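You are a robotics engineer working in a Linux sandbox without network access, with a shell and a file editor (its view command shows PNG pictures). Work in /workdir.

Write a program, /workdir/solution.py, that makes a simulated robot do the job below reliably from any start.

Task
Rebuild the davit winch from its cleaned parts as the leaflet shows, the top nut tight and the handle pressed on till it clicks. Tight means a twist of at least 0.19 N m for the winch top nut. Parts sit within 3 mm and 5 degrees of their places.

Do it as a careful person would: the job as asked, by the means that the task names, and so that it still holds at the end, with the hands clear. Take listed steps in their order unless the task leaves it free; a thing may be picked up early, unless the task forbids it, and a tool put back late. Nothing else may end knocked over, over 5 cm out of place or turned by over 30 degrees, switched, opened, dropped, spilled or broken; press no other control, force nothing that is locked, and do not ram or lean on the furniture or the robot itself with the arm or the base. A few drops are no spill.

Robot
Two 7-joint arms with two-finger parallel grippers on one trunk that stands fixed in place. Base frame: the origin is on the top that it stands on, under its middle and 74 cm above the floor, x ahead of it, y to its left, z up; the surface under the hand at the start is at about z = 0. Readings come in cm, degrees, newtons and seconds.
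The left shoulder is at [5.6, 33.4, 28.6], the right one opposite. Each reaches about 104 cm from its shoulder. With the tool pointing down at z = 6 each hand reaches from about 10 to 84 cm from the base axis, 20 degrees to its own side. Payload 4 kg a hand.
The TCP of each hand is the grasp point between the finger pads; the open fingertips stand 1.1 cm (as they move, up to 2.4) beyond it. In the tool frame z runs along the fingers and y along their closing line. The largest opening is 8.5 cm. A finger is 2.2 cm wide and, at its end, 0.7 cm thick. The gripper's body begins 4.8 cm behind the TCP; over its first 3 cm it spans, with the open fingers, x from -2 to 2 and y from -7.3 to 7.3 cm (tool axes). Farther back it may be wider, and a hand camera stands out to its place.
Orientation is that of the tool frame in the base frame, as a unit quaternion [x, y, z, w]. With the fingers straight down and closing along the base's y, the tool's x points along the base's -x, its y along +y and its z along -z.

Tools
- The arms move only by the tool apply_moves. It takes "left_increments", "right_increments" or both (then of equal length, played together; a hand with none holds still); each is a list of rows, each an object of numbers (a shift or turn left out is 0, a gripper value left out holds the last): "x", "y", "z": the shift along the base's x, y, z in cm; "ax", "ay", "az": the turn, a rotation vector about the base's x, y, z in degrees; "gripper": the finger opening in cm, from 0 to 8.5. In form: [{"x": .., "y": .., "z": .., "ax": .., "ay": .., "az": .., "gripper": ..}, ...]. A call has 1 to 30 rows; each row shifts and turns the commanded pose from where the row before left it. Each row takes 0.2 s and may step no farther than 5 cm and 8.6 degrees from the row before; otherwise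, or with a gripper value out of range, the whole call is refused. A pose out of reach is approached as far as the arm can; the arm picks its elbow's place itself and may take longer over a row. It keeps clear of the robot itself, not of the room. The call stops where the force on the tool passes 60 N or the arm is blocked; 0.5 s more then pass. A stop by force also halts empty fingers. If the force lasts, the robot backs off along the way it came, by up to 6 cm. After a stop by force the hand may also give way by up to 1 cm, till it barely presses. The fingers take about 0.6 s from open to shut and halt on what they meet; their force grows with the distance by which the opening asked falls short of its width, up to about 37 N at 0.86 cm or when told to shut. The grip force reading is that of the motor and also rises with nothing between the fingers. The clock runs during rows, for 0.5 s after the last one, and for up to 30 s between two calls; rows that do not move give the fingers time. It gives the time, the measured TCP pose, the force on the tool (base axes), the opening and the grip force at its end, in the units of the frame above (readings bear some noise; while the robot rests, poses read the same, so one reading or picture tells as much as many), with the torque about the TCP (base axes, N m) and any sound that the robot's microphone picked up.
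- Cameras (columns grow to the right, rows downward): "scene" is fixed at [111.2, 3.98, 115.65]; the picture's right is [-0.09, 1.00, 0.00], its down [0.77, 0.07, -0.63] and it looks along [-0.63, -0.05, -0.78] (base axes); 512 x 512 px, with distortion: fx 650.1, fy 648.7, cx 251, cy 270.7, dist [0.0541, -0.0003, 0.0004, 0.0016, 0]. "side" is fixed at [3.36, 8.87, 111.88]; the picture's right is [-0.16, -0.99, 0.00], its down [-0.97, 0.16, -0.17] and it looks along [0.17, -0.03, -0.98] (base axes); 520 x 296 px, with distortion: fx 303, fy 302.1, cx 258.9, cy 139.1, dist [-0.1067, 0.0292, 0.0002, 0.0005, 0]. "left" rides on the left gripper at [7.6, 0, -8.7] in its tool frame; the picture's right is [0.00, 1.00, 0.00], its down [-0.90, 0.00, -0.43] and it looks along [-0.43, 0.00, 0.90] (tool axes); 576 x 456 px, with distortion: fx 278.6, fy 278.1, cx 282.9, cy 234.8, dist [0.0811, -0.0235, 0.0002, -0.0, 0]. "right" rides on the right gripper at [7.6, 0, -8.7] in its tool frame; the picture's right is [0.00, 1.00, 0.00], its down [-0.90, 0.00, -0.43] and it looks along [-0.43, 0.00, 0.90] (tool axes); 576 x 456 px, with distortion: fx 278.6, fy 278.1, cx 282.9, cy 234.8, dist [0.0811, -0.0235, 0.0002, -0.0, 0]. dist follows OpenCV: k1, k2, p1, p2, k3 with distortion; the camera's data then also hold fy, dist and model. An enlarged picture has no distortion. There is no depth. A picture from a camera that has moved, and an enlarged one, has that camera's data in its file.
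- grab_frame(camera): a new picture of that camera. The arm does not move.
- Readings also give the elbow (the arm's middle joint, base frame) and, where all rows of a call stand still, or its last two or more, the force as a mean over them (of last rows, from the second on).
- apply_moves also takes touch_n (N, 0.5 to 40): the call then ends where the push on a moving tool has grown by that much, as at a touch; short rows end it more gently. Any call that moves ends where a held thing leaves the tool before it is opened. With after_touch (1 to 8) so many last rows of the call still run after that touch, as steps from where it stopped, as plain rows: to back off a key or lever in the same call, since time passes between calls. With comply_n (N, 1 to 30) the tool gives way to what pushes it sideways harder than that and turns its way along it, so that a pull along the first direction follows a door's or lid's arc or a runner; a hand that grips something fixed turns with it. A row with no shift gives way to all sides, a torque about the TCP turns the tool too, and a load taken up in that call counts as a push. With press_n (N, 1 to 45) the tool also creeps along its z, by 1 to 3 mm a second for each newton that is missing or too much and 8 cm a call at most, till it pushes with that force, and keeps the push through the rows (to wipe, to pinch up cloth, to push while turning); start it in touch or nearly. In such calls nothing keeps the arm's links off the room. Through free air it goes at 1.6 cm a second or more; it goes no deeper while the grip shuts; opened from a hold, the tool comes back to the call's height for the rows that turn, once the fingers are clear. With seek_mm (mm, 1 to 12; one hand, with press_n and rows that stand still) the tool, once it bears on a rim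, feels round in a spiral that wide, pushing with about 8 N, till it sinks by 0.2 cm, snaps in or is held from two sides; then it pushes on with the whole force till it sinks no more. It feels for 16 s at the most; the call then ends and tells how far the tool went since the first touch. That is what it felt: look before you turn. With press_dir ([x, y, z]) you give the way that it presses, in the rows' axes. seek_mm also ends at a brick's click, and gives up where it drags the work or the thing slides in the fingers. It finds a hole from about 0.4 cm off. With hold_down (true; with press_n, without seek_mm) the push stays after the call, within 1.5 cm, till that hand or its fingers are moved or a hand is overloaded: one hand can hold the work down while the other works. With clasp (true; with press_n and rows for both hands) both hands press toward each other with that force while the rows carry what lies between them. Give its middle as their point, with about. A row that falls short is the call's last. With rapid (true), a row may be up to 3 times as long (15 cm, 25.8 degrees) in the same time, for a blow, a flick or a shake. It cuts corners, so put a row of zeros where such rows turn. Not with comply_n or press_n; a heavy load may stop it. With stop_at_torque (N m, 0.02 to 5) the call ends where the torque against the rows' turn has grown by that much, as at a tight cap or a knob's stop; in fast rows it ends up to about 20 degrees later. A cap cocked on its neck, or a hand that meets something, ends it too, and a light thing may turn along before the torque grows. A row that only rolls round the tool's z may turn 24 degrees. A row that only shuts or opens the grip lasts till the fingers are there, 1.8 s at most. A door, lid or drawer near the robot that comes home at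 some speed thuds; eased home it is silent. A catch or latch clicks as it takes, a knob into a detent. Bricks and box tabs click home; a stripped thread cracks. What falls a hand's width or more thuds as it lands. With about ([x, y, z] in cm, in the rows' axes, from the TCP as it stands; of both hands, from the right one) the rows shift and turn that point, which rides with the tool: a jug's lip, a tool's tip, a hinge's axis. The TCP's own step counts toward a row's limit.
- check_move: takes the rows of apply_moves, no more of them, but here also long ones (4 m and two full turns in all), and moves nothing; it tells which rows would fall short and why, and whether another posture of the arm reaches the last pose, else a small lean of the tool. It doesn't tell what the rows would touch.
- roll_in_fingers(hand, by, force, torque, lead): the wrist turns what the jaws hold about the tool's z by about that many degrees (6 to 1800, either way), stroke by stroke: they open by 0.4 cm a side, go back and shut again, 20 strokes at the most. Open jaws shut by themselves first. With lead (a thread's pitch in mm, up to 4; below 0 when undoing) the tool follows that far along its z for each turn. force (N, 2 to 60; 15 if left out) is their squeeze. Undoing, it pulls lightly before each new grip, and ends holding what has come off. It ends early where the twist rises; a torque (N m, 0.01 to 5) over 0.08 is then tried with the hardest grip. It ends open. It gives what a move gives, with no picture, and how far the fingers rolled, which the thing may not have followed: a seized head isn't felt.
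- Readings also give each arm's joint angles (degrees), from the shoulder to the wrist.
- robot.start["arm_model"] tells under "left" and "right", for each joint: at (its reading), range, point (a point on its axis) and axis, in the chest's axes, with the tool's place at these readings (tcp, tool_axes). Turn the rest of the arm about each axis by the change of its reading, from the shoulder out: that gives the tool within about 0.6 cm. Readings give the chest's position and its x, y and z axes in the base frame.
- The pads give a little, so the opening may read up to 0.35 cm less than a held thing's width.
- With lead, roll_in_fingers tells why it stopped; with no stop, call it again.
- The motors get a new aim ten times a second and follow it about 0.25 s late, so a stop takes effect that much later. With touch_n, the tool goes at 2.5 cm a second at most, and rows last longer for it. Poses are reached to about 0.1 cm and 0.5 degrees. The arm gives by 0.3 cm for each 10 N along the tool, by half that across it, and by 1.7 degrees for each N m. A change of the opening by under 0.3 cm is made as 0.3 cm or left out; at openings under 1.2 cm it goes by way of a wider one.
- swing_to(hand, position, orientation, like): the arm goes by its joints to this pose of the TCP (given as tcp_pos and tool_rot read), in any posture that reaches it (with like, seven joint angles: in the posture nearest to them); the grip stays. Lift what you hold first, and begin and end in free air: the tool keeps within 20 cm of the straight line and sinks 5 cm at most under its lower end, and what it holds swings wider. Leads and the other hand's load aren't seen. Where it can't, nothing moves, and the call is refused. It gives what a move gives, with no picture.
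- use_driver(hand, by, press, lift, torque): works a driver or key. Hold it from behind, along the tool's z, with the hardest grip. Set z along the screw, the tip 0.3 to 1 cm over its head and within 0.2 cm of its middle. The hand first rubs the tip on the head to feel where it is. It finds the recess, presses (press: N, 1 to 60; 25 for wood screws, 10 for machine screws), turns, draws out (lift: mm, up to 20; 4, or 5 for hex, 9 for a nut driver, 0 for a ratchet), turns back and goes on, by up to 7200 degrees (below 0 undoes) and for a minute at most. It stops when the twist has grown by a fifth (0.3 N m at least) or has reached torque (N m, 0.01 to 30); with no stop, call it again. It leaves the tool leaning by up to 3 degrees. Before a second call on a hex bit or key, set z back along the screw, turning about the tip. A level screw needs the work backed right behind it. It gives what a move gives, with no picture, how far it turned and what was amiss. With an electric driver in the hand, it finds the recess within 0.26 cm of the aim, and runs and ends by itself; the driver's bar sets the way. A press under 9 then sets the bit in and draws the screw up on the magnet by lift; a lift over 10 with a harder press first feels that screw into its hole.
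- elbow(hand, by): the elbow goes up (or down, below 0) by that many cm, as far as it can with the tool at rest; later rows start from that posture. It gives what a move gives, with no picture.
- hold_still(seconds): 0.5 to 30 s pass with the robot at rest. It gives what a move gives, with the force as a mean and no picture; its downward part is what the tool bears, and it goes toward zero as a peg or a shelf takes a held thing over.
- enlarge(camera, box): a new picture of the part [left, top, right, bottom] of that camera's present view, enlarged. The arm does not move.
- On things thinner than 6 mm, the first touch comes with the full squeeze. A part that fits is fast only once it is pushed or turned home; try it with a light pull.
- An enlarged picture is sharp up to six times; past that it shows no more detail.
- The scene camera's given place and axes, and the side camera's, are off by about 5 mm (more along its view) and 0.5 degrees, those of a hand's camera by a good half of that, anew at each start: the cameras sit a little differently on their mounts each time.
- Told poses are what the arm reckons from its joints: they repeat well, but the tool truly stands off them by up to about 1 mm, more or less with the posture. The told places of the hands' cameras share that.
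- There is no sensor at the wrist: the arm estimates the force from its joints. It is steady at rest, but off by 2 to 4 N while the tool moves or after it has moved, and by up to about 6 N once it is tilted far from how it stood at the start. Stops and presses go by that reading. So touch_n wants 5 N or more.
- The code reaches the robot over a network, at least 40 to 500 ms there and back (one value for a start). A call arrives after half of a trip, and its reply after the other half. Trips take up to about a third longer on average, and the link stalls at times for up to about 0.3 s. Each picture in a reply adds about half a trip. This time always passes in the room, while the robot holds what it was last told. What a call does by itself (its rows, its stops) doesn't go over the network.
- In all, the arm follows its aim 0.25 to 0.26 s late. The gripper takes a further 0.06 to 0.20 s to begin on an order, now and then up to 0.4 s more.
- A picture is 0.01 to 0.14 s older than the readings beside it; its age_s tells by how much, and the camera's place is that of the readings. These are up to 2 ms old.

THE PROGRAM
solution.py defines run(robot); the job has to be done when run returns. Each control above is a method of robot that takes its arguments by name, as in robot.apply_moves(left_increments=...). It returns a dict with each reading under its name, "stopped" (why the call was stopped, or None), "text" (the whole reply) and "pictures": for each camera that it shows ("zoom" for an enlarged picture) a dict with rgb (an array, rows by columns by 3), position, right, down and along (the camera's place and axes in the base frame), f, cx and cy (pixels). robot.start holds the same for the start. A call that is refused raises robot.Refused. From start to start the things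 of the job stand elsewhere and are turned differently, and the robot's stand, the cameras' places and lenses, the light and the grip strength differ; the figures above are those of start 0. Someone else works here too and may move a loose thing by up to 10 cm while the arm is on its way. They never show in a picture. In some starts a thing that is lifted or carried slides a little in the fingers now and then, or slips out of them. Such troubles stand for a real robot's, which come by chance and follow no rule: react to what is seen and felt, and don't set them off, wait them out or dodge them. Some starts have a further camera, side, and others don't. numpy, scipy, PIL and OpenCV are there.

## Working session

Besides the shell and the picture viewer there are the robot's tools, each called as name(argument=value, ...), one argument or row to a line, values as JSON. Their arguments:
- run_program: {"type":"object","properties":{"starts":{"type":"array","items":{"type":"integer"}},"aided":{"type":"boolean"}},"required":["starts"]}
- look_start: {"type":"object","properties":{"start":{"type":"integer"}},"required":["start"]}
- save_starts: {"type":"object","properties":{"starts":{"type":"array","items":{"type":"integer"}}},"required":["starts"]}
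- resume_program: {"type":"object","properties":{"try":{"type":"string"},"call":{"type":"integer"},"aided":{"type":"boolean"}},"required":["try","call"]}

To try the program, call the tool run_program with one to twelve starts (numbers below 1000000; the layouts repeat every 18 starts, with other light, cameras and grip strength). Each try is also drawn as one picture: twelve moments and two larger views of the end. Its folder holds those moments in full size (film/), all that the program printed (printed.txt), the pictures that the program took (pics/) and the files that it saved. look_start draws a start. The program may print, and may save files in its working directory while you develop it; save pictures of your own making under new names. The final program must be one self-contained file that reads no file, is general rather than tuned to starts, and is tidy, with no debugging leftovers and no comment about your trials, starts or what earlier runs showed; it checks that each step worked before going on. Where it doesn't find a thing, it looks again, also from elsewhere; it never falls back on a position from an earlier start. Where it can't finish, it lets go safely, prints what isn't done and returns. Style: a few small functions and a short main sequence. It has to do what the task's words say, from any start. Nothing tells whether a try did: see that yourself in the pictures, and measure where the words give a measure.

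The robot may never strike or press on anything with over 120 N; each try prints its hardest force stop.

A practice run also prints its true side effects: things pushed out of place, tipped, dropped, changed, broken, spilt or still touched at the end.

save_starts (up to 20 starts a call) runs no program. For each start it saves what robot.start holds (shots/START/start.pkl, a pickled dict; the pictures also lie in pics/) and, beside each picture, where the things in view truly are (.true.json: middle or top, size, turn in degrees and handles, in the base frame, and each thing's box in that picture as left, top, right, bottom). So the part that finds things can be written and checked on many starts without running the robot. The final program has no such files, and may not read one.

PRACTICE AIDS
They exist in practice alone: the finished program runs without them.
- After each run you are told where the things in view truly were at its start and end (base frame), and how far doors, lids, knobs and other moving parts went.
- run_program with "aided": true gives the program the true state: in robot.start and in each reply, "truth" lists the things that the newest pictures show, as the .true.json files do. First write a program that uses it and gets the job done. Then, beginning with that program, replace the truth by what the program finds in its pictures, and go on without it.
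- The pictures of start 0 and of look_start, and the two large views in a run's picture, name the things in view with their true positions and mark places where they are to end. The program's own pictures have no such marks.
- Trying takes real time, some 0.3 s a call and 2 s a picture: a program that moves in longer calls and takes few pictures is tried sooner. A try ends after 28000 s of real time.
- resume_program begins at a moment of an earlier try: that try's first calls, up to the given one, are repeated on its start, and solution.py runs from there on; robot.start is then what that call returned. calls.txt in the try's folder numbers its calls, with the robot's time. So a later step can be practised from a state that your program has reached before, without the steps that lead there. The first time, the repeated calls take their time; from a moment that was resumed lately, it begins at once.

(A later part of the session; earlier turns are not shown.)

```bash
cd /workdir && cat src/30_views.py src/40_arms.py
```

```text
# ---------------------------------------------------------------- pictures

MARGIN = 185


def grain(colours):
    """The edges of an image as complex numbers: twice their normal's angle, and a size that tends to 1."""
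    slope = cv2.Sobel(colours, -1, 0, 1) / 4 + 1j * cv2.Sobel(colours, -1, 1, 0) / 4
    floor = 6 + 0.08 * colours.mean(2)
    return (slope ** 2).sum(2) / ((abs(slope) ** 2).sum(2) + floor ** 2)


class View:
    """A hand camera's enlarged picture round a point, with the shapes that stand in its way."""

    def __init__(self, arm, picture, point):
        self.arm, self.point = arm, np.array(point, float)
        self.image = cv2.GaussianBlur(picture["rgb"].astype(np.float32), (0, 0), 0.8)
        self.size = np.array(self.image.shape[1::-1])
        self.focal, self.centre = picture["f"], np.array([picture["cx"], picture["cy"]])
        self.told = shift(*picture["position"])
        axes = np.array([picture["right"], picture["down"], picture["along"]])
        self.told[:3, :3] = Rotation.from_matrix(axes.T).as_matrix()
        fingers = Shape([solid for spans in finger_boxes(arm.opening) for solid in box(*spans)], spacing=5)
        self.screens = [(fingers, arm.pose)]
        self.cover([])

    @property
    def camera(self):
        return self.told @ self.arm.mount

    @property
    def eye(self):
        return self.camera[:3, 3]

    def project(self, points):
        local = apply(inv(self.camera), points)
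        return local[..., :2] / local[..., 2:].clip(1) * self.focal + self.centre

    def ground(self, pixels, z):
        """The points at that height which these pixels show."""
        rays = (pixels - self.centre) / self.focal @ self.camera[:3, :2].T + self.camera[:3, 2]
        return self.eye + rays * (z - self.eye[2]) / rays[..., 2:].clip(None, -0.1)

    def pixel(self, point):
        """The size of a pixel at that point."""
        return apply(inv(self.camera), point)[2] / self.focal

    def shows(self, points):
        pixels = self.project(points)
        seen = ((pixels > 3) & (pixels < self.size - 4)).all(1)
        for shape, pose in self.screens:
            seen &= ~shape.hides(apply(inv(pose), points), apply(inv(pose), self.eye))
        return seen

    def sample(self, columns, rows):
        return cv2.remap(self.image, np.float32(columns), np.float32(rows), cv2.INTER_LINEAR, borderMode=cv2.BORDER_REPLICATE)

    def screen(self, things, points):
        """Allow for those of the placed shapes that hide some of these points."""
        self.screens += [(shape, pose) for shape, pose in things
                         if shape.hides(apply(inv(pose), points), apply(inv(pose), self.eye)).any()]

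    def cover(self, things, decks=True):
        """Leave these placed shapes out of all searching; of decks, which may bear a part, perhaps only the outline."""
        free = np.ones(self.size[::-1], np.uint8)
        for shape, pose in things:
            for solid in shape.solids:
                loops, size = self.project(apply(pose, solid)).astype(np.int32), np.ptp(np.vstack(solid), axis=0)
                if decks or size[1] < 8 or size[2] > 1:
                    cv2.fillConvexPoly(free, cv2.convexHull(np.vstack(loops)), 0)
                else:
                    cv2.polylines(free, loops, True, 0)
        self.free, self.maps = cv2.erode(free, np.ones((9, 9)), borderValue=0), {}

    @cached_property
    def cell(self):
        return np.clip(1.5 * self.pixel(self.point), 0.06, 0.15)

    @cached_property
    def grid(self):
        """The x and y of the cells of a map that covers the picture."""
        corners = np.array([self.ground(self.size * corner, self.point[2])[:2] for corner in product((0, 1), repeat=2)])
        middle, cell = self.point[:2], self.cell
        low, high = np.maximum(corners.min(0), middle - 250 * cell), np.minimum(corners.max(0), middle + 250 * cell)
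        return np.stack(np.meshgrid(*map(np.arange, low, high, (cell, cell)), indexing="ij"), axis=2)

    def edge_map(self, z, slant):
        """How clearly, from 0 to 255, an edge runs at that slant through each cell, if it lies at that height."""
        if z not in self.maps:
            pixels = self.project(np.dstack([self.grid, np.full(self.grid.shape[:2], z)]))
            free = cv2.remap(self.free, pixels.astype(np.float32), None, cv2.INTER_NEAREST)
            self.maps[z] = free * grain(cv2.GaussianBlur(self.sample(*np.moveaxis(pixels, 2, 0)), (0, 0), 0.5))
        if (z, slant) not in self.maps:
            match = (-self.maps[z] * np.exp(-2j * np.radians(slant))).real.clip(0, 1).astype(np.float32) ** 2
            self.maps[z, slant] = np.pad(np.rint(255 * cv2.GaussianBlur(match, (0, 0), 0.6)).astype(np.uint8), MARGIN)
        return self.maps[z, slant]

    def edges_near(self, points, directions, spread):
        """Across each projected edge: its normal, the nearest step in colour, and how clear that is."""
        pixels = self.project(points)
        along = self.project(points + 0.01 * directions) - pixels
        along /= length(along)[:, None] + 1e-9
        across = along[:, ::-1] * (1, -1)
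        offsets = np.arange(-np.ceil(3 * spread) - 2, np.ceil(3 * spread) + 2.1, 0.5)
        line = pixels[:, :, None] + across[:, :, None] * offsets
        left, middle, right = (self.sample(*(line + k * along[:, :, None]).swapaxes(0, 1)) for k in (-1, 0, 1))
        colours = (left + middle + right) / 3
        steps = length(colours[:, 4:] - colours[:, :-4])
        before, step, after = steps[:, :-2], steps[:, 1:-1], steps[:, 2:]
        peak = (step > before) & (step >= after)
        places = offsets[3:-3] + 0.25 * peak * (before - after) / np.minimum(before + after - 2 * step, -1e-6)
        floor = np.hypot(5 + colours @ np.float32([0.02] * 3), 1.5 * length(left - right))[:, 3:-3]
        clear = peak * step ** 2 / (step ** 2 + floor ** 2) * np.exp(-0.5 * (places / spread) ** 2)
        best = np.arange(len(points)), clear.argmax(1)
        return across, pixels + across * places[best][:, None], clear[best]


def visible_edges(view, shape, pose):
    """The shape's edges in the picture, in its own frame, and their share of all its edges."""
    points, directions, weights = shape.edges(apply(inv(pose), view.eye))
    seen = view.shows(apply(pose, points))
    return points[seen], directions[seen], weights[seen], weights[seen].sum() / weights.sum()


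def support(view, shape, pose):
    """How well the picture bears out the shape's edges in all directions, from 0 to 1.

    A lying part may show no more than a rectangle, as any corner does, so it has to be borne out on all its sides.
    """
    points, directions, weights, share = visible_edges(view, shape, pose)
    if share < 0.1:
        return 0.0
    spread = max(1.0, 0.025 / view.pixel(pose[:3, 3]))
    across, pixels, clear = view.edges_near(apply(pose, points), directions @ pose[:3, :3].T, spread)
    mean = np.average(clear, weights=weights)
    slants, sides = (across @ (1, 1j)) ** 2, np.exp(1j * np.angle((pixels - np.average(pixels, 0, weights)) @ (1, 1j)))
    slanted, lopsided = (abs(np.average((clear - mean) * ways, weights=weights)) for ways in (slants, sides))
    return (mean - slanted - (lean_of(pose) > 45) * 1.3 * max(0, lopsided - 0.05)) * min(1, share / 0.4)


def fit(view, shape, guess, slack, reach=0.15):
    """The pose that lays the shape's edges on the picture's.

    Slack tells how far off the guess may be sideways, in height, in lean and in yaw,
    and reach how far from it the edges are looked for.
    """
    pose, slack = guess, np.array(slack, float)[[0, 0, 1, 2, 2, 3]]
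    widest = max(2.0, reach / view.pixel(guess[:3, 3]))
    for number, spread in enumerate(np.geomspace(widest, 1.0, 7)):
        if number % 3 == 0:
            points, directions, weights, share = visible_edges(view, shape, pose)
        if share < 0.1:
            break
        across, targets, clear = view.edges_near(apply(pose, points), directions @ pose[:3, :3].T, spread)
        for _ in range(3):
            placed = apply(pose, points)
            local = apply(inv(view.camera), placed)
            misses = ((view.project(placed) - targets) * across).sum(1)
            slopes = np.c_[across, -(across * local[:, :2]).sum(1) / local[:, 2]] * view.focal / local[:, 2:] @ view.camera[:3, :3].T
            slopes = np.c_[slopes, np.radians(np.cross(placed - pose[:3, 3], slopes))].T
            trust = 7 * weights * clear / (spread ** 2 + 4 * misses ** 2)
            normal = (slopes * trust) @ slopes.T + np.diag(slack ** -2)
            pull = (slopes * trust) @ misses + difference(guess, pose) / slack ** 2
            pose = nudge(pose, -np.linalg.solve(normal, pull))
    return pose


def edge_scores(view, shape, pose, eye, window):
    """How well the shape's edges, as they look from the eye, match the picture with the shape on each cell of the window."""
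    points, directions, weights = shape.edges(apply(inv(pose), eye))
    picks = np.searchsorted(np.cumsum(weights), (np.arange(100) + 0.5) / 100 * weights.sum())
    points, directions = apply(pose, points[picks]), directions[picks] @ pose[:3, :3].T
    rays, levels = (eye - points) / (eye - points)[:, 2:], np.round(points[:, 2:] / 0.4) * 0.4
    slants = np.round(np.angle((directions - rays * directions[:, 2:]) @ (1, 1j, 0), deg=True) / 15).astype(int) % 12
    steps = np.round((points + rays * (levels - points[:, 2:]))[:, :2] / view.cell).astype(int) + MARGIN
    sums = np.zeros((12, *view.grid[window].shape[:2]), np.uint16)
    for (i, j), z, slant in zip(steps, levels[:, 0], slants):
        sums[slant] += view.edge_map(z, 15 * slant)[i:, j:][window]
    turns = np.exp(2j * np.radians(np.arange(0, 180, 15))).astype(np.complex64)
    return (sums.sum(0, np.float32) - abs(np.tensordot(turns - turns[slants].mean(), sums, 1))) / (100 * 255)


def search(view, shape, rest, period, level, near=None):
    """The two likeliest poses, after their scores, of a shape that rests in this way on that level, perhaps near a point."""
    corners = apply(rest, shape.corners)
    low, high = corners.min(0), corners.max(0)
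    rest = shift(*-(low + high)[:2] / 2, level - low[2]) @ rest
    eye, middle, radius = ((0, 0, 300), (0, 0), 999) if near is None else (view.eye - near * (1, 1, 0), near[:2], 2 + shape.size[0] / 5)
    cells = np.nonzero(abs(view.grid - middle).max(2) < radius)
    window, found, best = tuple(slice(index.min(initial=999), index.max(initial=-1) + 1) for index in cells), [], []
    for yaw in np.arange(0, period or 1, min(period / 3 or 1, 10, 500 * view.cell / norm((high - low)[:2]))) if len(cells[0]) else []:
        scores = edge_scores(view, shape, turn(z=yaw) @ rest, eye, window)
        peaks = np.argwhere((scores >= cv2.dilate(scores, np.ones((19, 19)))) & (scores > 0.5 * scores.max()))
        found += [(scores[i, j], view.grid[window][i, j], yaw) for i, j in peaks]
    for score, place, yaw in sorted(found, key=itemgetter(0), reverse=True):
        if len(best) < 2 and all(norm(place - other[1]) > 1 or abs(wrap(yaw - other[2])) > 25 for other in best):
            best.append((score, place, yaw))
    return [(score, shift(*place) @ turn(z=yaw) @ rest) for score, place, yaw in best]


def busiest(view):
    """The pixel round which the most edges run in all directions, and their share of its surroundings."""
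    edges = grain(view.image)
    edges *= abs(edges) ** 2 * view.free
    spread = 0.8 / view.pixel(view.point)
    total, real, imaginary = (cv2.GaussianBlur(part, (0, 0), spread) for part in (abs(edges), edges.real, edges.imag))
    _, share, _, pixel = cv2.minMaxLoc((total - np.hypot(real, imaginary)) * view.free)
    return np.array(pixel), share


# ---------------------------------------------------------------- arms

CAMERA = np.array([7.6, 0, -8.7])
CAMERA_AXES = np.array([[0, 1, 0], [-0.903, 0, -0.43], [-0.43, 0, 0.903]])
CARRY, CARRY_OVER_HANDLE = 22.0, 29.0


@dataclass
class Load:
    """A part in the hand: its pose there, its width between the pads, and the tool's pose when it was taken."""
    part: Part
    pose: np.ndarray
    width: float
    origin: np.ndarray


class Arm:
    """One arm with its gripper and camera."""

    def __init__(self, robot, name):
        self.robot, self.name, self.side = robot, name, 1 if name == "left" else -1
        model = robot.start["arm_model"][name]
        joints = np.array(model["point"]) + robot.start["chest position"]
        self.shoulder = np.r_[joints[0, :2], joints[1, 2]]
        self.links = norm(joints[3] - joints[1]), norm(joints[5] - joints[3])
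        self.wrist = norm(np.subtract(model["tcp"], model["point"][5]))
        self.lens = robot.start["pictures"][name]
        self.mount, self.aim, self.load, self.clicked, self.carry = np.eye(4), np.eye(4), None, False, CARRY
        self.open_air = np.array([35, 16 * self.side, 50])
        self.read(robot.start)

    def read(self, reply):
        self.reply = reply
        self.pose = shift(*reply[self.name + "_tcp_pos"])
        self.pose[:3, :3] = Rotation.from_quat(reply[self.name + "_tool_rot"]).as_matrix()
        self.opening = reply[self.name + "_opening"]
        self.force = np.array(reply[self.name + "_contact_force"])
        self.joints = np.array(reply[self.name + "_joint angles"])

    def clearance(self, tool, elbows):
        """For each elbow place, how far the arm stays from the leaning trunk and from the arms' columns."""
        wrist, columns = apply(tool, (0, 0, -self.wrist)), self.shoulder[:2] * [(1, 1), (1, -1)]
        limbs = np.concatenate([np.linspace(elbows, wrist, 5), np.linspace(wrist, [apply(tool, (0, 0, -12))] * len(elbows), 4)])
        trunk = np.hypot(limbs[..., 0] + 0.27 * (limbs[..., 2] - 6), limbs[..., 1]) - 7
        hand = norm(apply(tool, HAND_CORNERS)[:, None, :2] - columns, axis=2).min() - 5.5
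        return np.minimum(2 * trunk, norm(limbs[..., :2] - columns[1], axis=2) - 9.5).min(0).clip(None, hand)

    def posture(self, *tools):
        """The strain of the easiest elbow place for all these tool poses, and the first one's joints."""
        upper, fore = self.links
        swivels = np.radians(np.arange(-60, 61, 15))[:, None]
        strain, sets = abs(swivels[:, 0]) * 0.5, []
        for tool in tools:
            span = tool[:3, 3] - self.wrist * tool[:3, 2] - self.shoulder
            length = norm(span)
            if not upper - fore < length < upper + fore or self.side * self.heading(tool) < -90:
                return np.inf, None
            bend = np.degrees(np.arccos((length ** 2 - upper ** 2 - fore ** 2) / (2 * upper * fore)))
            rise = np.arccos((upper ** 2 + length ** 2 - fore ** 2) / (2 * upper * length))
            ahead = span / length
            up = np.array([0, 0, 1]) - ahead[2] * ahead + (1e-6, 0, 0)
            out = (np.cos(swivels) * up + np.sin(swivels) * np.cross(up, ahead)) / norm(up)
            axis, bone = np.cross(out, ahead), np.cos(rise) * ahead + np.sin(rise) * out
            frame = np.stack([np.cross(axis, bone), axis, bone], axis=2)
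            hand = (frame @ turn(y=bend)[:3, :3]).transpose(0, 2, 1) @ (tool @ turn(z=180))[:3, :3]
            joints = np.c_[euler(frame, 2, 90), np.full(len(frame), bend), euler(hand, 0, 125)]
            joints *= (-self.side, 1, self.side, 1, self.side, 1, self.side)
            room = np.array([175, 126, 175, 145, 175, 117, 175]) - abs(joints)
            room[:, 3] = 2 * np.minimum(room[:, 3], bend - 15)
            upright = 180 - self.side * (self.wound_yaw(tool, joints[:, 6]) - self.bearing(self.turning_place(tool)))
            jump, gap = abs(joints - sets[0]).max(1) if sets else 0, self.clearance(tool, self.shoulder + upper * bone)
            strain = strain + 2 * tightness(room, 30).sum(1) + tightness(abs(joints[:, 5]), 35) + 5 * tightness(gap, 5)
            strain[(room.min(1) < 4) | (joints[:, 0] > 125) | (jump > 150) | (abs(upright) > 185) | (gap < 0)] = np.inf
            sets.append(joints)
        return strain.min(), sets[0][strain.argmin()]

    def rows(self, poses, step, angle=8.4):
        rows, start = [], self.pose
        for pose in poses:
            way = difference(start, pose)
            count = int(max(norm(way[:3]) / step, norm(way[3:]) / angle)) + 1
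            rows += [dict(zip(("x", "y", "z", "ax", "ay", "az"), (way / count).tolist()))] * count
            start = pose
        return rows

    def play(self, rows, **options):
        self.read(self.robot.apply_moves(**{self.name + "_increments": rows}, **options))
        log('    play', self.name, len(rows), options, self.reply['t'], self.pose[:3, 3], self.force, self.opening, self.reply['stopped'], self.reply.get('heard', ''))  # DEV
        self.clicked |= any(sound in self.reply.get("heard", "") for sound in ("snap", "click"))
        if self.load and (self.opening < 0.5 or "left the tool" in (self.reply["stopped"] or "")):
            raise Lost(f"the {self.load.part.kind.name} is not in the fingers")

    def move(self, *poses, step=4.5, **options):
        """Go straight through the poses; tell whether the last one was reached."""
        rows = self.rows(poses, step)
        for first in range(0, len(rows), 30):
            self.play(rows[first:first + 30], **options)
            if self.reply["stopped"]:
                return False
            if "out of reach" in self.reply["text"]:
                break
        miss = difference(self.pose, poses[-1])
        return norm(miss[:3]) < 0.7 and norm(miss[3:]) < 2.5

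    def follow(self, route):
        """Go along a route, and feel the way on its last leg if that leads down among the things."""
        *way, goal = route
        if self.raised(goal)[2, 3] < goal[2, 3] + 0.5:
            return self.move(*route)
        return self.move(*way) and self.move(goal, step=1, touch_n=20)

    def settle(self, pose):
        """Go to a pose close by as exactly as the arm can."""
        for _ in range(4):
            self.move(pose, step=1.5)
            miss = difference(self.pose, pose)
            if norm(miss[:2]) < 0.05 and norm(miss[3:]) < 0.5:
                break

    def grip(self, opening):
        self.play([{"gripper": min(float(opening), 8.5)}])

    def raised(self, tool, more=0):
        """The pose lifted until the hand and its load clear all that stands on the tray. Behind the arm it also backs off."""
        hanging = self.load.pose[2, 3] if self.load else 0
        lift = max(0, self.carry + more + max(0, hanging - 3) - tool[2, 3])
        return shift(*polar(0.8 * lift * self.is_behind(tool), self.heading(tool)), lift) @ tool

    def rise(self, more=0):
        if self.raised(self.pose, more)[2, 3] > self.pose[2, 3] + 1:
            self.move(self.raised(self.pose, more))

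    def bearing(self, point):
        """The point's direction from the shoulder; what lies behind it is counted round the outside."""
        return wrap(np.degrees(np.arctan2(*(point - self.shoulder)[1::-1])) - 45 * self.side) + 45 * self.side

    def heading(self, tool):
        return self.bearing(apply(tool, (0, 0, -self.wrist)))

    def wound_yaw(self, tool, last_joint):
        """The tool's yaw, counted in the turn that this angle of the last joint stands for."""
        rough = self.heading(tool) + self.side * (180 - last_joint)
        return rough + wrap(yaw_of(tool) - rough)

    def is_behind(self, tool):
        return self.side * self.heading(tool) > 120

    def orbit(self, bearing):
        return np.r_[self.shoulder[:2] + polar(45, bearing), CARRY]

    def turning_place(self, tool):
        """The point in the open that is nearest to this pose."""
        if self.is_behind(tool):
            return self.orbit(self.heading(tool))
        return self.open_air + np.clip(self.raised(tool)[:3, 3] - self.open_air, (-9, -28, -28), (9, 28, 0))

    def routes(self, goal, joints):
        """Ways from here to the goal: up, across and down.

        The way behind the arm leads round the outside of its column. Long turns are made upright, in the open.
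        A detour past the shoulder lets the arm bring its elbow round.
        """
        yaws = self.wound_yaw(self.pose, self.joints[6]), self.wound_yaw(goal, joints[6])
        start, end = self.raised(self.pose), self.raised(goal)
        if norm(difference(self.pose, goal)[[0, 1, 3, 4, 5]] * (10, 10, 1, 1, 1)) < 25:
            yield [at_height(self.pose, max(self.pose[2, 3], goal[2, 3])), goal]
        if self.is_behind(start) or self.is_behind(end):
            circling = np.linspace(*np.c_[[self.bearing(self.turning_place(pose)) for pose in (start, end)], yaws], 10)
            yield [start, *[self.raised(shift(*self.orbit(bearing)) @ pointing(yaw, 0)) for bearing, yaw in circling], end, goal]
        if abs(yaws[1] - yaws[0]) < 50:
            yield [start, end, goal]
        for first in self.turning_place(start), (23, 32 * self.side, 35), (24, 20 * self.side, 40), (25, 42 * self.side, 35):
            turning = np.linspace(*np.c_[(first, self.turning_place(end)), yaws], int(abs(yaws[1] - yaws[0]) / 40) + 2)
            yield [start, *[shift(x, y, z) @ pointing(yaw, 0) for x, y, z, yaw in turning], end, goal]

    def swing(self, goal, joints):
        """Go by the joints to a pose in free air; tell whether the arm found a way."""
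        try:
            self.read(self.robot.swing_to(hand=self.name, position=goal[:3, 3].tolist(), like=joints.tolist(),
                                          orientation=Rotation.from_matrix(goal[:3, :3]).as_quat().tolist()))
        except self.robot.Refused:
            return False
        return True

    def unwind(self):
        """Go out into the open, and there into an easy posture."""
        easy = shift(*self.open_air) @ pointing(150 * self.side, 0)
        self.move(shift(*self.open_air) @ pointing(yaw_of(self.pose), 0))
        self.swing(easy, self.posture(easy)[1])
        log('UNWIND', self.name, self.joints)  # DEV

    def travel(self, goal, *onward):
        """Go to a pose above the work, in a posture from which the onward poses can be reached.

        An empty hand that arrives with its wrist turned over is swung round at once: a loaded one seldom can be.
        """
        self.aim = (goal, *onward)[-1]
        strain, joints = self.posture(goal, *onward)
        for attempt in range(4 if strain < np.inf else 0):
            route = next((route for route in self.routes(goal, joints) if self.can_follow(*route, *onward)), None)
            if route and self.follow(route) and (self.load or attempt or abs(self.joints[4] - joints[4]) < 100):
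                return
            if route and self.reply["stopped"]:
                break
            log('SHORT' if route else 'SWING', self.name, attempt, goal[:3, 3], self.joints, joints, self.robot.last.get('text', '')[:200])  # DEV
            self.rise(6)
            if attempt < 3 and not self.swing(self.raised(goal, 6), joints):
                self.unwind()
        raise Trouble("the arm does not get there")

    def park(self):
        spot = shift(20, 78 * self.side, 36) @ pointing(180 * self.side, 0)
        if norm(difference(self.pose, spot)) > 5:
            self.travel(spot)

    def can_follow(self, *poses):
        try:
            return "fall short" not in self.robot.check_move(**{self.name + "_increments": self.rows(poses, 999, 999)})["text"]
        except self.robot.Refused:
            return False

    def rest(self):
        self.read(self.robot.hold_still(seconds=0.5))

    def look(self, point, width):
        """An enlarged picture of about that width around the point."""
        x, y, depth = CAMERA_AXES @ (apply(inv(self.pose), point) - CAMERA)
        lens, ray = self.lens, np.array([x, y]) / depth
        stretch = 1 + lens["dist"][0] * (ray @ ray) + lens["dist"][1] * (ray @ ray) ** 2
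        size = np.array(lens["rgb"].shape[1::-1], float)
        half = size / 2 * np.clip(width / depth * lens["f"] / size[0], 1 / 6, 1)
        middle = np.clip(ray * stretch * lens["f"] + (lens["cx"], lens["cy"]), half, size - half)
        reply = self.robot.enlarge(camera=self.name, box=[*(middle - half).tolist(), *(middle + half).tolist()])
        return View(self, reply["pictures"]["zoom"], point)


def euler(frames, which, limit):
    """Angles about z, y and z, on the branch that keeps one of them within the limit."""
    angles = np.degrees(np.c_[np.arctan2(frames[:, 1, 2], frames[:, 0, 2]), np.arccos(frames[:, 2, 2].clip(-1, 1)),
                              np.arctan2(frames[:, 2, 1], -frames[:, 2, 0])])
    return np.where(abs(angles[:, [which]]) > limit, wrap(angles * (1, -1, 1) + (180, 0, 180)), angles)


def viewpoint(point, distance, yaw, tilt, inward=5):
    """The tool pose that shows the point at that distance, so many degrees inward of the tool's z."""
    tool = pointing(yaw, tilt)
    ray = np.array([-np.sin(np.radians(inward)), 0, np.cos(np.radians(inward))])
    return shift(*(point - tool[:3, :3] @ (CAMERA + distance * ray))) @ tool
```

```bash
cd /workdir && cat src/45_bench.py src/48_find.py
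```

```text
# ---------------------------------------------------------------- the bench

TRAY_TOP = 1.2
TRAY_RIM = Shape([solid for side in (1, -1) for solid in box((16.6 * side, 17.4 * side), (-40, 40), (-1.2, 0.6))
                  + box((-17.4, 17.4), (39.15 * side, 40 * side), (-1.2, 0.6))], spacing=0.3)
PLATE_STAND = Shape(rod((1.7, 0), (1.7, 0.9), at=(10, -32)) + rod((0.6, 0.9), (0.6, 2), at=(10, -32)))
LEAFLET = Shape([solid for z in range(0, 30, 3) for solid in box((0, 0.1), (-21, 21), (z, z + 3))], plain=True,
                marks=[np.array([(0, -21, 0), (0, 21, 0), (0, 21, 29.7), (0, -21, 29.7)])], spacing=0.5)
COLUMN = Shape(rod(*[(5.3, z) for z in range(0, 34, 3)], sides=24), spacing=1)
TRUNK = Shape(rod(*[(3.2 if z > 12 else 5, z) for z in range(0, 34, 3)], sides=24), spacing=1)


class Bench:
    """The arms, and all that is known of the things on the table."""

    def __init__(self, robot):
        self.robot, self.arms = robot, [Arm(robot, "left"), Arm(robot, "right")]
        self.arm, self.base, self.leaflet, self.step = None, None, None, STEPS[0]
        self.parts, self.refuted, self.failures, self.effort = [], [], [], 0
        self.posts = [(TRUNK, shift(1.6) @ turn(y=-15))] + [(COLUMN, shift(*arm.shoulder[:2])) for arm in self.arms]

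    def floor(self, points):
        """The height on which a part rests at these points: the next seat, the pedestal, the plate's stand, the tray or the table."""
        x, y, _ = apply(inv(self.base), points).T
        (seat_x, seat_y, seat_z), radius = self.step.seat[:3, 3], np.hypot(x, y)
        levels = [(np.hypot(x - seat_x, y - seat_y) < 0.9, TRAY_TOP + seat_z), ((radius < 4.49) & (seat_z > 3.5), 5.05),
                  (radius < 5.46, 3.17), (np.maximum(abs(x), abs(y)) < 7.5, 2.03),
                  (np.hypot(x - 10, y + 32) < 1.7, 2.1), ((abs(x) < 17) & (abs(y) < 39.6), TRAY_TOP)]
        return np.select(*zip(*levels), 0.0)[()]

    def things(self, *without):
        """The shapes and poses of everything but these parts."""
        return [(PEDESTAL.shape, self.base), (TRAY_RIM, self.base), (LEAFLET, self.leaflet), *self.posts,
                *[(part.kind.shape, part.pose) for part in self.parts if part not in without]]

    def cloud(self, *without):
        return np.vstack([apply(pose, shape.cloud) for shape, pose in self.things(*without) + [(PLATE_STAND, self.base)]])

    def is_open(self, points):
        """Which of these points are over the table and not under the leaflet."""
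        table, leaflet = apply(inv(self.base), points), apply(inv(self.leaflet), points)
        return (table[..., 0] > -40.5) & (abs(table[..., 1]) < 49.4) & ((leaflet[..., 0] < -2) | (abs(leaflet[..., 1]) > 22))

    def has_room(self, part):
        """Whether the part can be there: in the open, and not in the robot, the tray's rim or the pedestal."""
        shape, placed = part.kind.shape, inv(self.base) @ part.pose
        return self.is_open(part.middle) and not (any(post.encloses(apply(inv(pose), [part.middle])) for post, pose in self.posts)
                                                  or shape.encloses(apply(inv(placed), TRAY_RIM.cloud))
                                                  or lean_of(placed) > 45 and PEDESTAL.shape.encloses(apply(placed, shape.cloud)))

    def loose(self, kind):
        return sorted((part for part in self.parts if part.kind is kind and not part.seated), key=lambda part: -part.support)

    def lacks(self, kind):
        return sum(step.kind is kind for step in STEPS) > sum(part.kind is kind and part.sure for part in self.parts)

    def add(self, part):
        """Note a part, in the stead of any that was thought to fill the same space.

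        It counts for less where a close look has found nothing before.
        """
        part.support *= 0.85 ** sum(other.kind is part.kind and norm(other.middle - part.middle) < 2 for other in self.refuted)
        space = cKDTree(apply(part.pose, part.kind.shape.cloud))
        if part.support > LIKELY:
            self.parts = [part] + [other for other in self.parts
                                   if other.seated or space.query(apply(other.pose, other.kind.shape.cloud))[0].mean() > 0.8]

    def use(self, arm):
        """Move the other arm out of this one's way."""
        if arm is not self.arm:
            self.arms[arm is self.arms[0]].park()
            self.arm = arm
        return arm


# ---------------------------------------------------------------- finding

RESTING = 1, 0.02, 0.3, 10


def spot_pedestal(view):
    """The pedestal's pose in this picture alone, where the camera may be nearer or farther than told."""
    shape, poses = PEDESTAL.shape, []
    for (_, guess), level in product(search(view, DECK, np.eye(4), 90, TRAY_TOP), (0, -0.8, 0.8)):
        middle = apply(guess, DECK.middle)
        pose = fit(view, shape, shift(*view.ground(view.project(middle), middle[2] + level) - middle) @ guess, (1, 1, 2, 3), 0.3)
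        poses += [pose @ turn(z=yaw) for yaw in range(0, 360, 90)]
    view.cover([])
    pose = fit(view, shape, max(poses, key=lambda pose: support(view, shape, pose)), (1, 1, 2, 3))
    log('pedestal', difference(np.eye(4), pose), support(view, shape, pose))  # DEV
    if support(view, shape, pose) < SURE:
        raise Trouble("the pedestal is not to be seen")
    return pose


def calibrate(bench, arm):
    """Work out from three views of the pedestal where it stands, and how this camera sits on its hand."""
    middle, views = bench.base[:3, 3] + (0, 0, 5), []
    for yaw, tilt in (90, 30), (180, 0), (270, 0):
        bench.use(arm).travel(viewpoint(middle, 29, yaw * arm.side, tilt, 22))
        arm.rest()
        views.append(arm.look(middle, 22))
    poses = [spot_pedestal(view) for view in views]
    marks = [(6, 0, 1), (-6, 0, 1), (0, 6, 1), (0, -6, 1), (0, 0, 15)]
    pixels = [view.project(apply(pose, marks)) for view, pose in zip(views, poses)]

    def misses(values):
        arm.mount = nudge(np.eye(4), values[:6])
        bench.base = shift(*values[6:8], TRAY_TOP) @ turn(z=values[8])
        return np.r_[np.ravel([view.project(apply(bench.base, marks)) for view in views]) - np.ravel(pixels), values[:6]]

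    if abs(misses(least_squares(misses, np.r_[np.zeros(6), poses[0][:2, 3], yaw_of(poses[0])]).x)).max() > 4:
        raise Trouble("the views of the pedestal disagree")
    log('calib', arm.name, difference(np.eye(4), arm.mount), difference(np.eye(4), bench.base))  # DEV


def find_leaflet(bench, arm):
    """Note where the leaflet stands behind the tray, so as to keep clear of it."""
    point = apply(bench.base, (22, 0, 8))
    arm.travel(viewpoint(point, 47, 180 * arm.side, 28, 15))
    arm.rest()
    view = arm.look(point, 100)
    poses = [fit(view, LEAFLET, bench.base @ shift(18.55, y, -TRAY_TOP) @ turn(y=27), (1, 0.05, 1, 2), 0.7)
             for y in np.arange(-25, 25, 1.0)]
    bench.leaflet = max(poses, key=lambda pose: support(view, LEAFLET, pose))
    log('leaflet', bench.robot.n, difference(np.eye(4), bench.leaflet), sorted({(round(support(view, LEAFLET, pose), 2).item(), round(pose[1, 3])) for pose in poses})[::-1][:8])  # DEV


def get_bearings(bench):
    """Find the pedestal and the leaflet, and calibrate both cameras."""
    arm = bench.use(bench.arms[1])
    for y, yaw in (0, -180), (-15, -150), (15, -210), (0, -120):
        try:
            point = np.array([42, y, TRAY_TOP])
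            arm.travel(viewpoint(point, 45, yaw, 5))
            bench.base = spot_pedestal(arm.look(point - (7, 0, 0), 50))
            calibrate(bench, arm)
            calibrate(bench, bench.arms[0])
            return find_leaflet(bench, bench.arms[0])
        except Trouble:
            bench.use(arm)
    raise Trouble("the pedestal was not found")


def sighting(view, kind, guess, slack=RESTING, reach=0.2, trust=1.0):
    """The part fitted near the guess."""
    pose = fit(view, kind.shape, guess, slack, reach)
    return Part(kind, pose, trust * support(view, kind.shape, pose))


def surest(parts):
    return max(parts, key=lambda part: part.support)


def edge_length(view, part):
    return visible_edges(view, part.kind.shape, part.pose)[2].sum()


def foot_gap(bench, kind, pose):
    """How far the part's lowest point is above what is under it."""
    corners = apply(pose, kind.shape.corners)
    foot = corners[corners[:, 2] < corners[:, 2].min() + 0.03].mean(0)
    return foot[2] - bench.floor(foot)


def grounded(bench, view, kind, pose):
    """The pose moved along the line of sight until the part rests on what is under it."""
    middle = apply(pose, kind.shape.middle)
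    return shift(*view.ground(view.project(middle), middle[2] - foot_gap(bench, kind, pose)) - middle) @ pose


def jiggled(view, part):
    """Sightings of the part turned round or a little to one side, in case a shadow or a glint was taken for its edge."""
    steps = [shift(*polar(0.5, yaw_of(part.pose) + angle)) for angle in range(0, 360, 60)]
    steps.append(shift(*part.middle) @ turn(z=180) @ shift(*-part.middle))
    return [part] + [sighting(view, part.kind, step @ part.pose) for step in steps]


def leaning(bench, view, part, others):
    """Sightings of the part as leaning on one of the other things, or as lying on top of one."""
    kind, found = part.kind, []
    for axis in np.array([(0, 0), (1, 0), (-1, 0), (0, 1), (0, -1)]) * min(16, 90 / kind.shape.size[0]):
        tipped = shift(*part.middle) @ turn(*axis) @ shift(*-part.middle) @ part.pose
        free = sighting(view, kind, tipped, (1, 0.5, 15, 10), 0.25, 0.75)
        found += [free] * int(foot_gap(bench, kind, free.pose) > 0.2)
        pose = grounded(bench, view, kind, free.pose)
        propped = others.query(apply(pose, kind.shape.cloud))[0].min() < 0.4
        found.append(sighting(view, kind, pose, (1, 0.03, 15, 10), 0.1, 0.9 if propped else 0.75))
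    return found


def likeliest(view, kinds, level, near=None):
    """The likeliest parts on that level, in each way in which they can rest; the best one first."""
    guesses = [Part(kind, pose, score) for kind in kinds for rest, period in kind.rests
               for score, pose in search(view, kind.shape, rest, period, level, near)]
    return sorted(guesses, key=lambda guess: -guess.support)


def identify(bench, view, kinds, known=None):
    """The part of these kinds that explains the most edges round the picture's point, or None."""
    point, things, others = view.point, bench.things(known), cKDTree(bench.cloud(known))
    dump(bench, 'identify', point=point, kinds=[k.name for k in kinds], known=bench.parts.index(known) if known else None)  # DEV
    view.cover(things, decks=False)
    view.screen(things, circle(1.5, point[2] + 0.5, point, 12))
    guesses = [replace(guess, pose=grounded(bench, view, guess.kind, guess.pose)) for guess in likeliest(view, kinds, bench.floor(point), point)]
    resting = [sighting(view, guess.kind, guess.pose) for guess in guesses + [known] * bool(known)]
    resting.sort(key=lambda part: (0.2 - part.support) * edge_length(view, part))
    standing = {part.kind: part for part in reversed(resting) if lean_of(part.pose) < 45}
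    resting = [surest(jiggled(view, part)) for part in resting[:3]] + [part for part in standing.values() if part not in resting[:3]]
    found = [((seen.support - 0.2) * edge_length(view, part), seen)
             for part in resting for seen in [part] + leaning(bench, view, part, others) if bench.has_room(seen)]
    _, part = max(found, key=itemgetter(0), default=(0, None))
    log_found(bench, view, point, resting, found, part)  # DEV
    expected = part and known and norm(part.middle - known.middle) < 0.6
    return part if part and part.support > LIKELY - 0.1 * bool(expected) else None


def look_again(bench, arm, part):
    """Bring the part's pose up to date from close by."""
    seen = identify(bench, arm.look(part.middle, max(part.kind.shape.size) + 6), [part.kind], part)
    if not seen:
        bench.parts.remove(part)
        bench.refuted.append(part)
        raise Trouble(f"the {part.kind.name} is not where it should be")
    unmoved = norm(seen.middle - part.middle) < 0.6
    part.pose, part.support = seen.pose, max(seen.support, part.support * unmoved)


def scan(bench, arm, view):
    """Bring what is known of the loose parts in this picture up to date. With more effort, fainter signs count."""
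    def examine(point, kinds, width):
        part = identify(bench, arm.look(point, width), kinds)
        if part:
            bench.add(part)

    def cover(things):
        view.cover(things, decks=not bench.effort)
        view.free &= bench.is_open(view.ground(np.dstack(np.meshgrid(*map(np.arange, view.size))), 0.7))

    least, tried = 0.1 * 0.8 ** min(bench.effort, 4), []
    for part in [part for part in bench.parts if not part.seated and view.shows(part.middle[None])[0]]:
        if sighting(view, part.kind, part.pose, (0.2, 0.1, 1, 5), 0.1).support < (0.25 if part.sure else LIKELY):
            bench.parts.remove(part)
    for kind in filter(bench.lacks, BIG_KINDS):
        cover(bench.things())
        for guess in likeliest(view, [kind], TRAY_TOP)[:1 + bool(bench.effort)]:
            if guess.support > 1.5 * least and bench.lacks(kind):
                examine(guess.middle, [kind], max(kind.shape.size) + 8)
    while len(tried) < 14 and any(map(bench.lacks, SMALL_KINDS)):
        cover([thing for thing in bench.things() if thing[0] is not TRAY_RIM] + tried)
        pixel, share = busiest(view)
        if share < least:
            break
        point = view.ground(pixel, TRAY_TOP + 1)
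        examine(view.ground(pixel, bench.floor(point) + 1), SMALL_KINDS, 11)
        tried.append((SMALL_GEAR.shape, shift(*point[:2], TRAY_TOP)))


def survey(bench, wanted, near):
    """Look over the table, beginning near that point, until no part of the wanted kinds is lacking.

    After a search in vain the views come from other sides, and take in the table behind the arms.
    """
    cells = [(apply(bench.base, (x, y, 0)), (180, 130, 230)[bench.effort % 3], tilt)
             for x, tilt in ((9, 5), (-15, -10)) for y in (31, 0, -31)]
    cells += [(arm.shoulder * (0.5, 1, 0), 90, 35) for arm in bench.arms if bench.effort]
    for point, yaw, tilt in sorted(cells, key=lambda cell: norm(cell[0] - near)):
        across = point[1] - bench.base[1, 3]
        arm = bench.use(bench.arm if abs(across) < 15 else bench.arms[int(across < 0)])
        arm.travel(viewpoint(point, 40, yaw * arm.side, tilt))
        arm.rest()
        scan(bench, arm, arm.look(point, 41 + 10 * (bench.effort > 1)))
        if not any(map(bench.lacks, wanted)):
            break
    bench.effort = bench.effort + 1 if any(map(bench.lacks, wanted)) else 0
    bench.parts = [part for part in bench.parts if part.sure or bench.lacks(part.kind)]
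```

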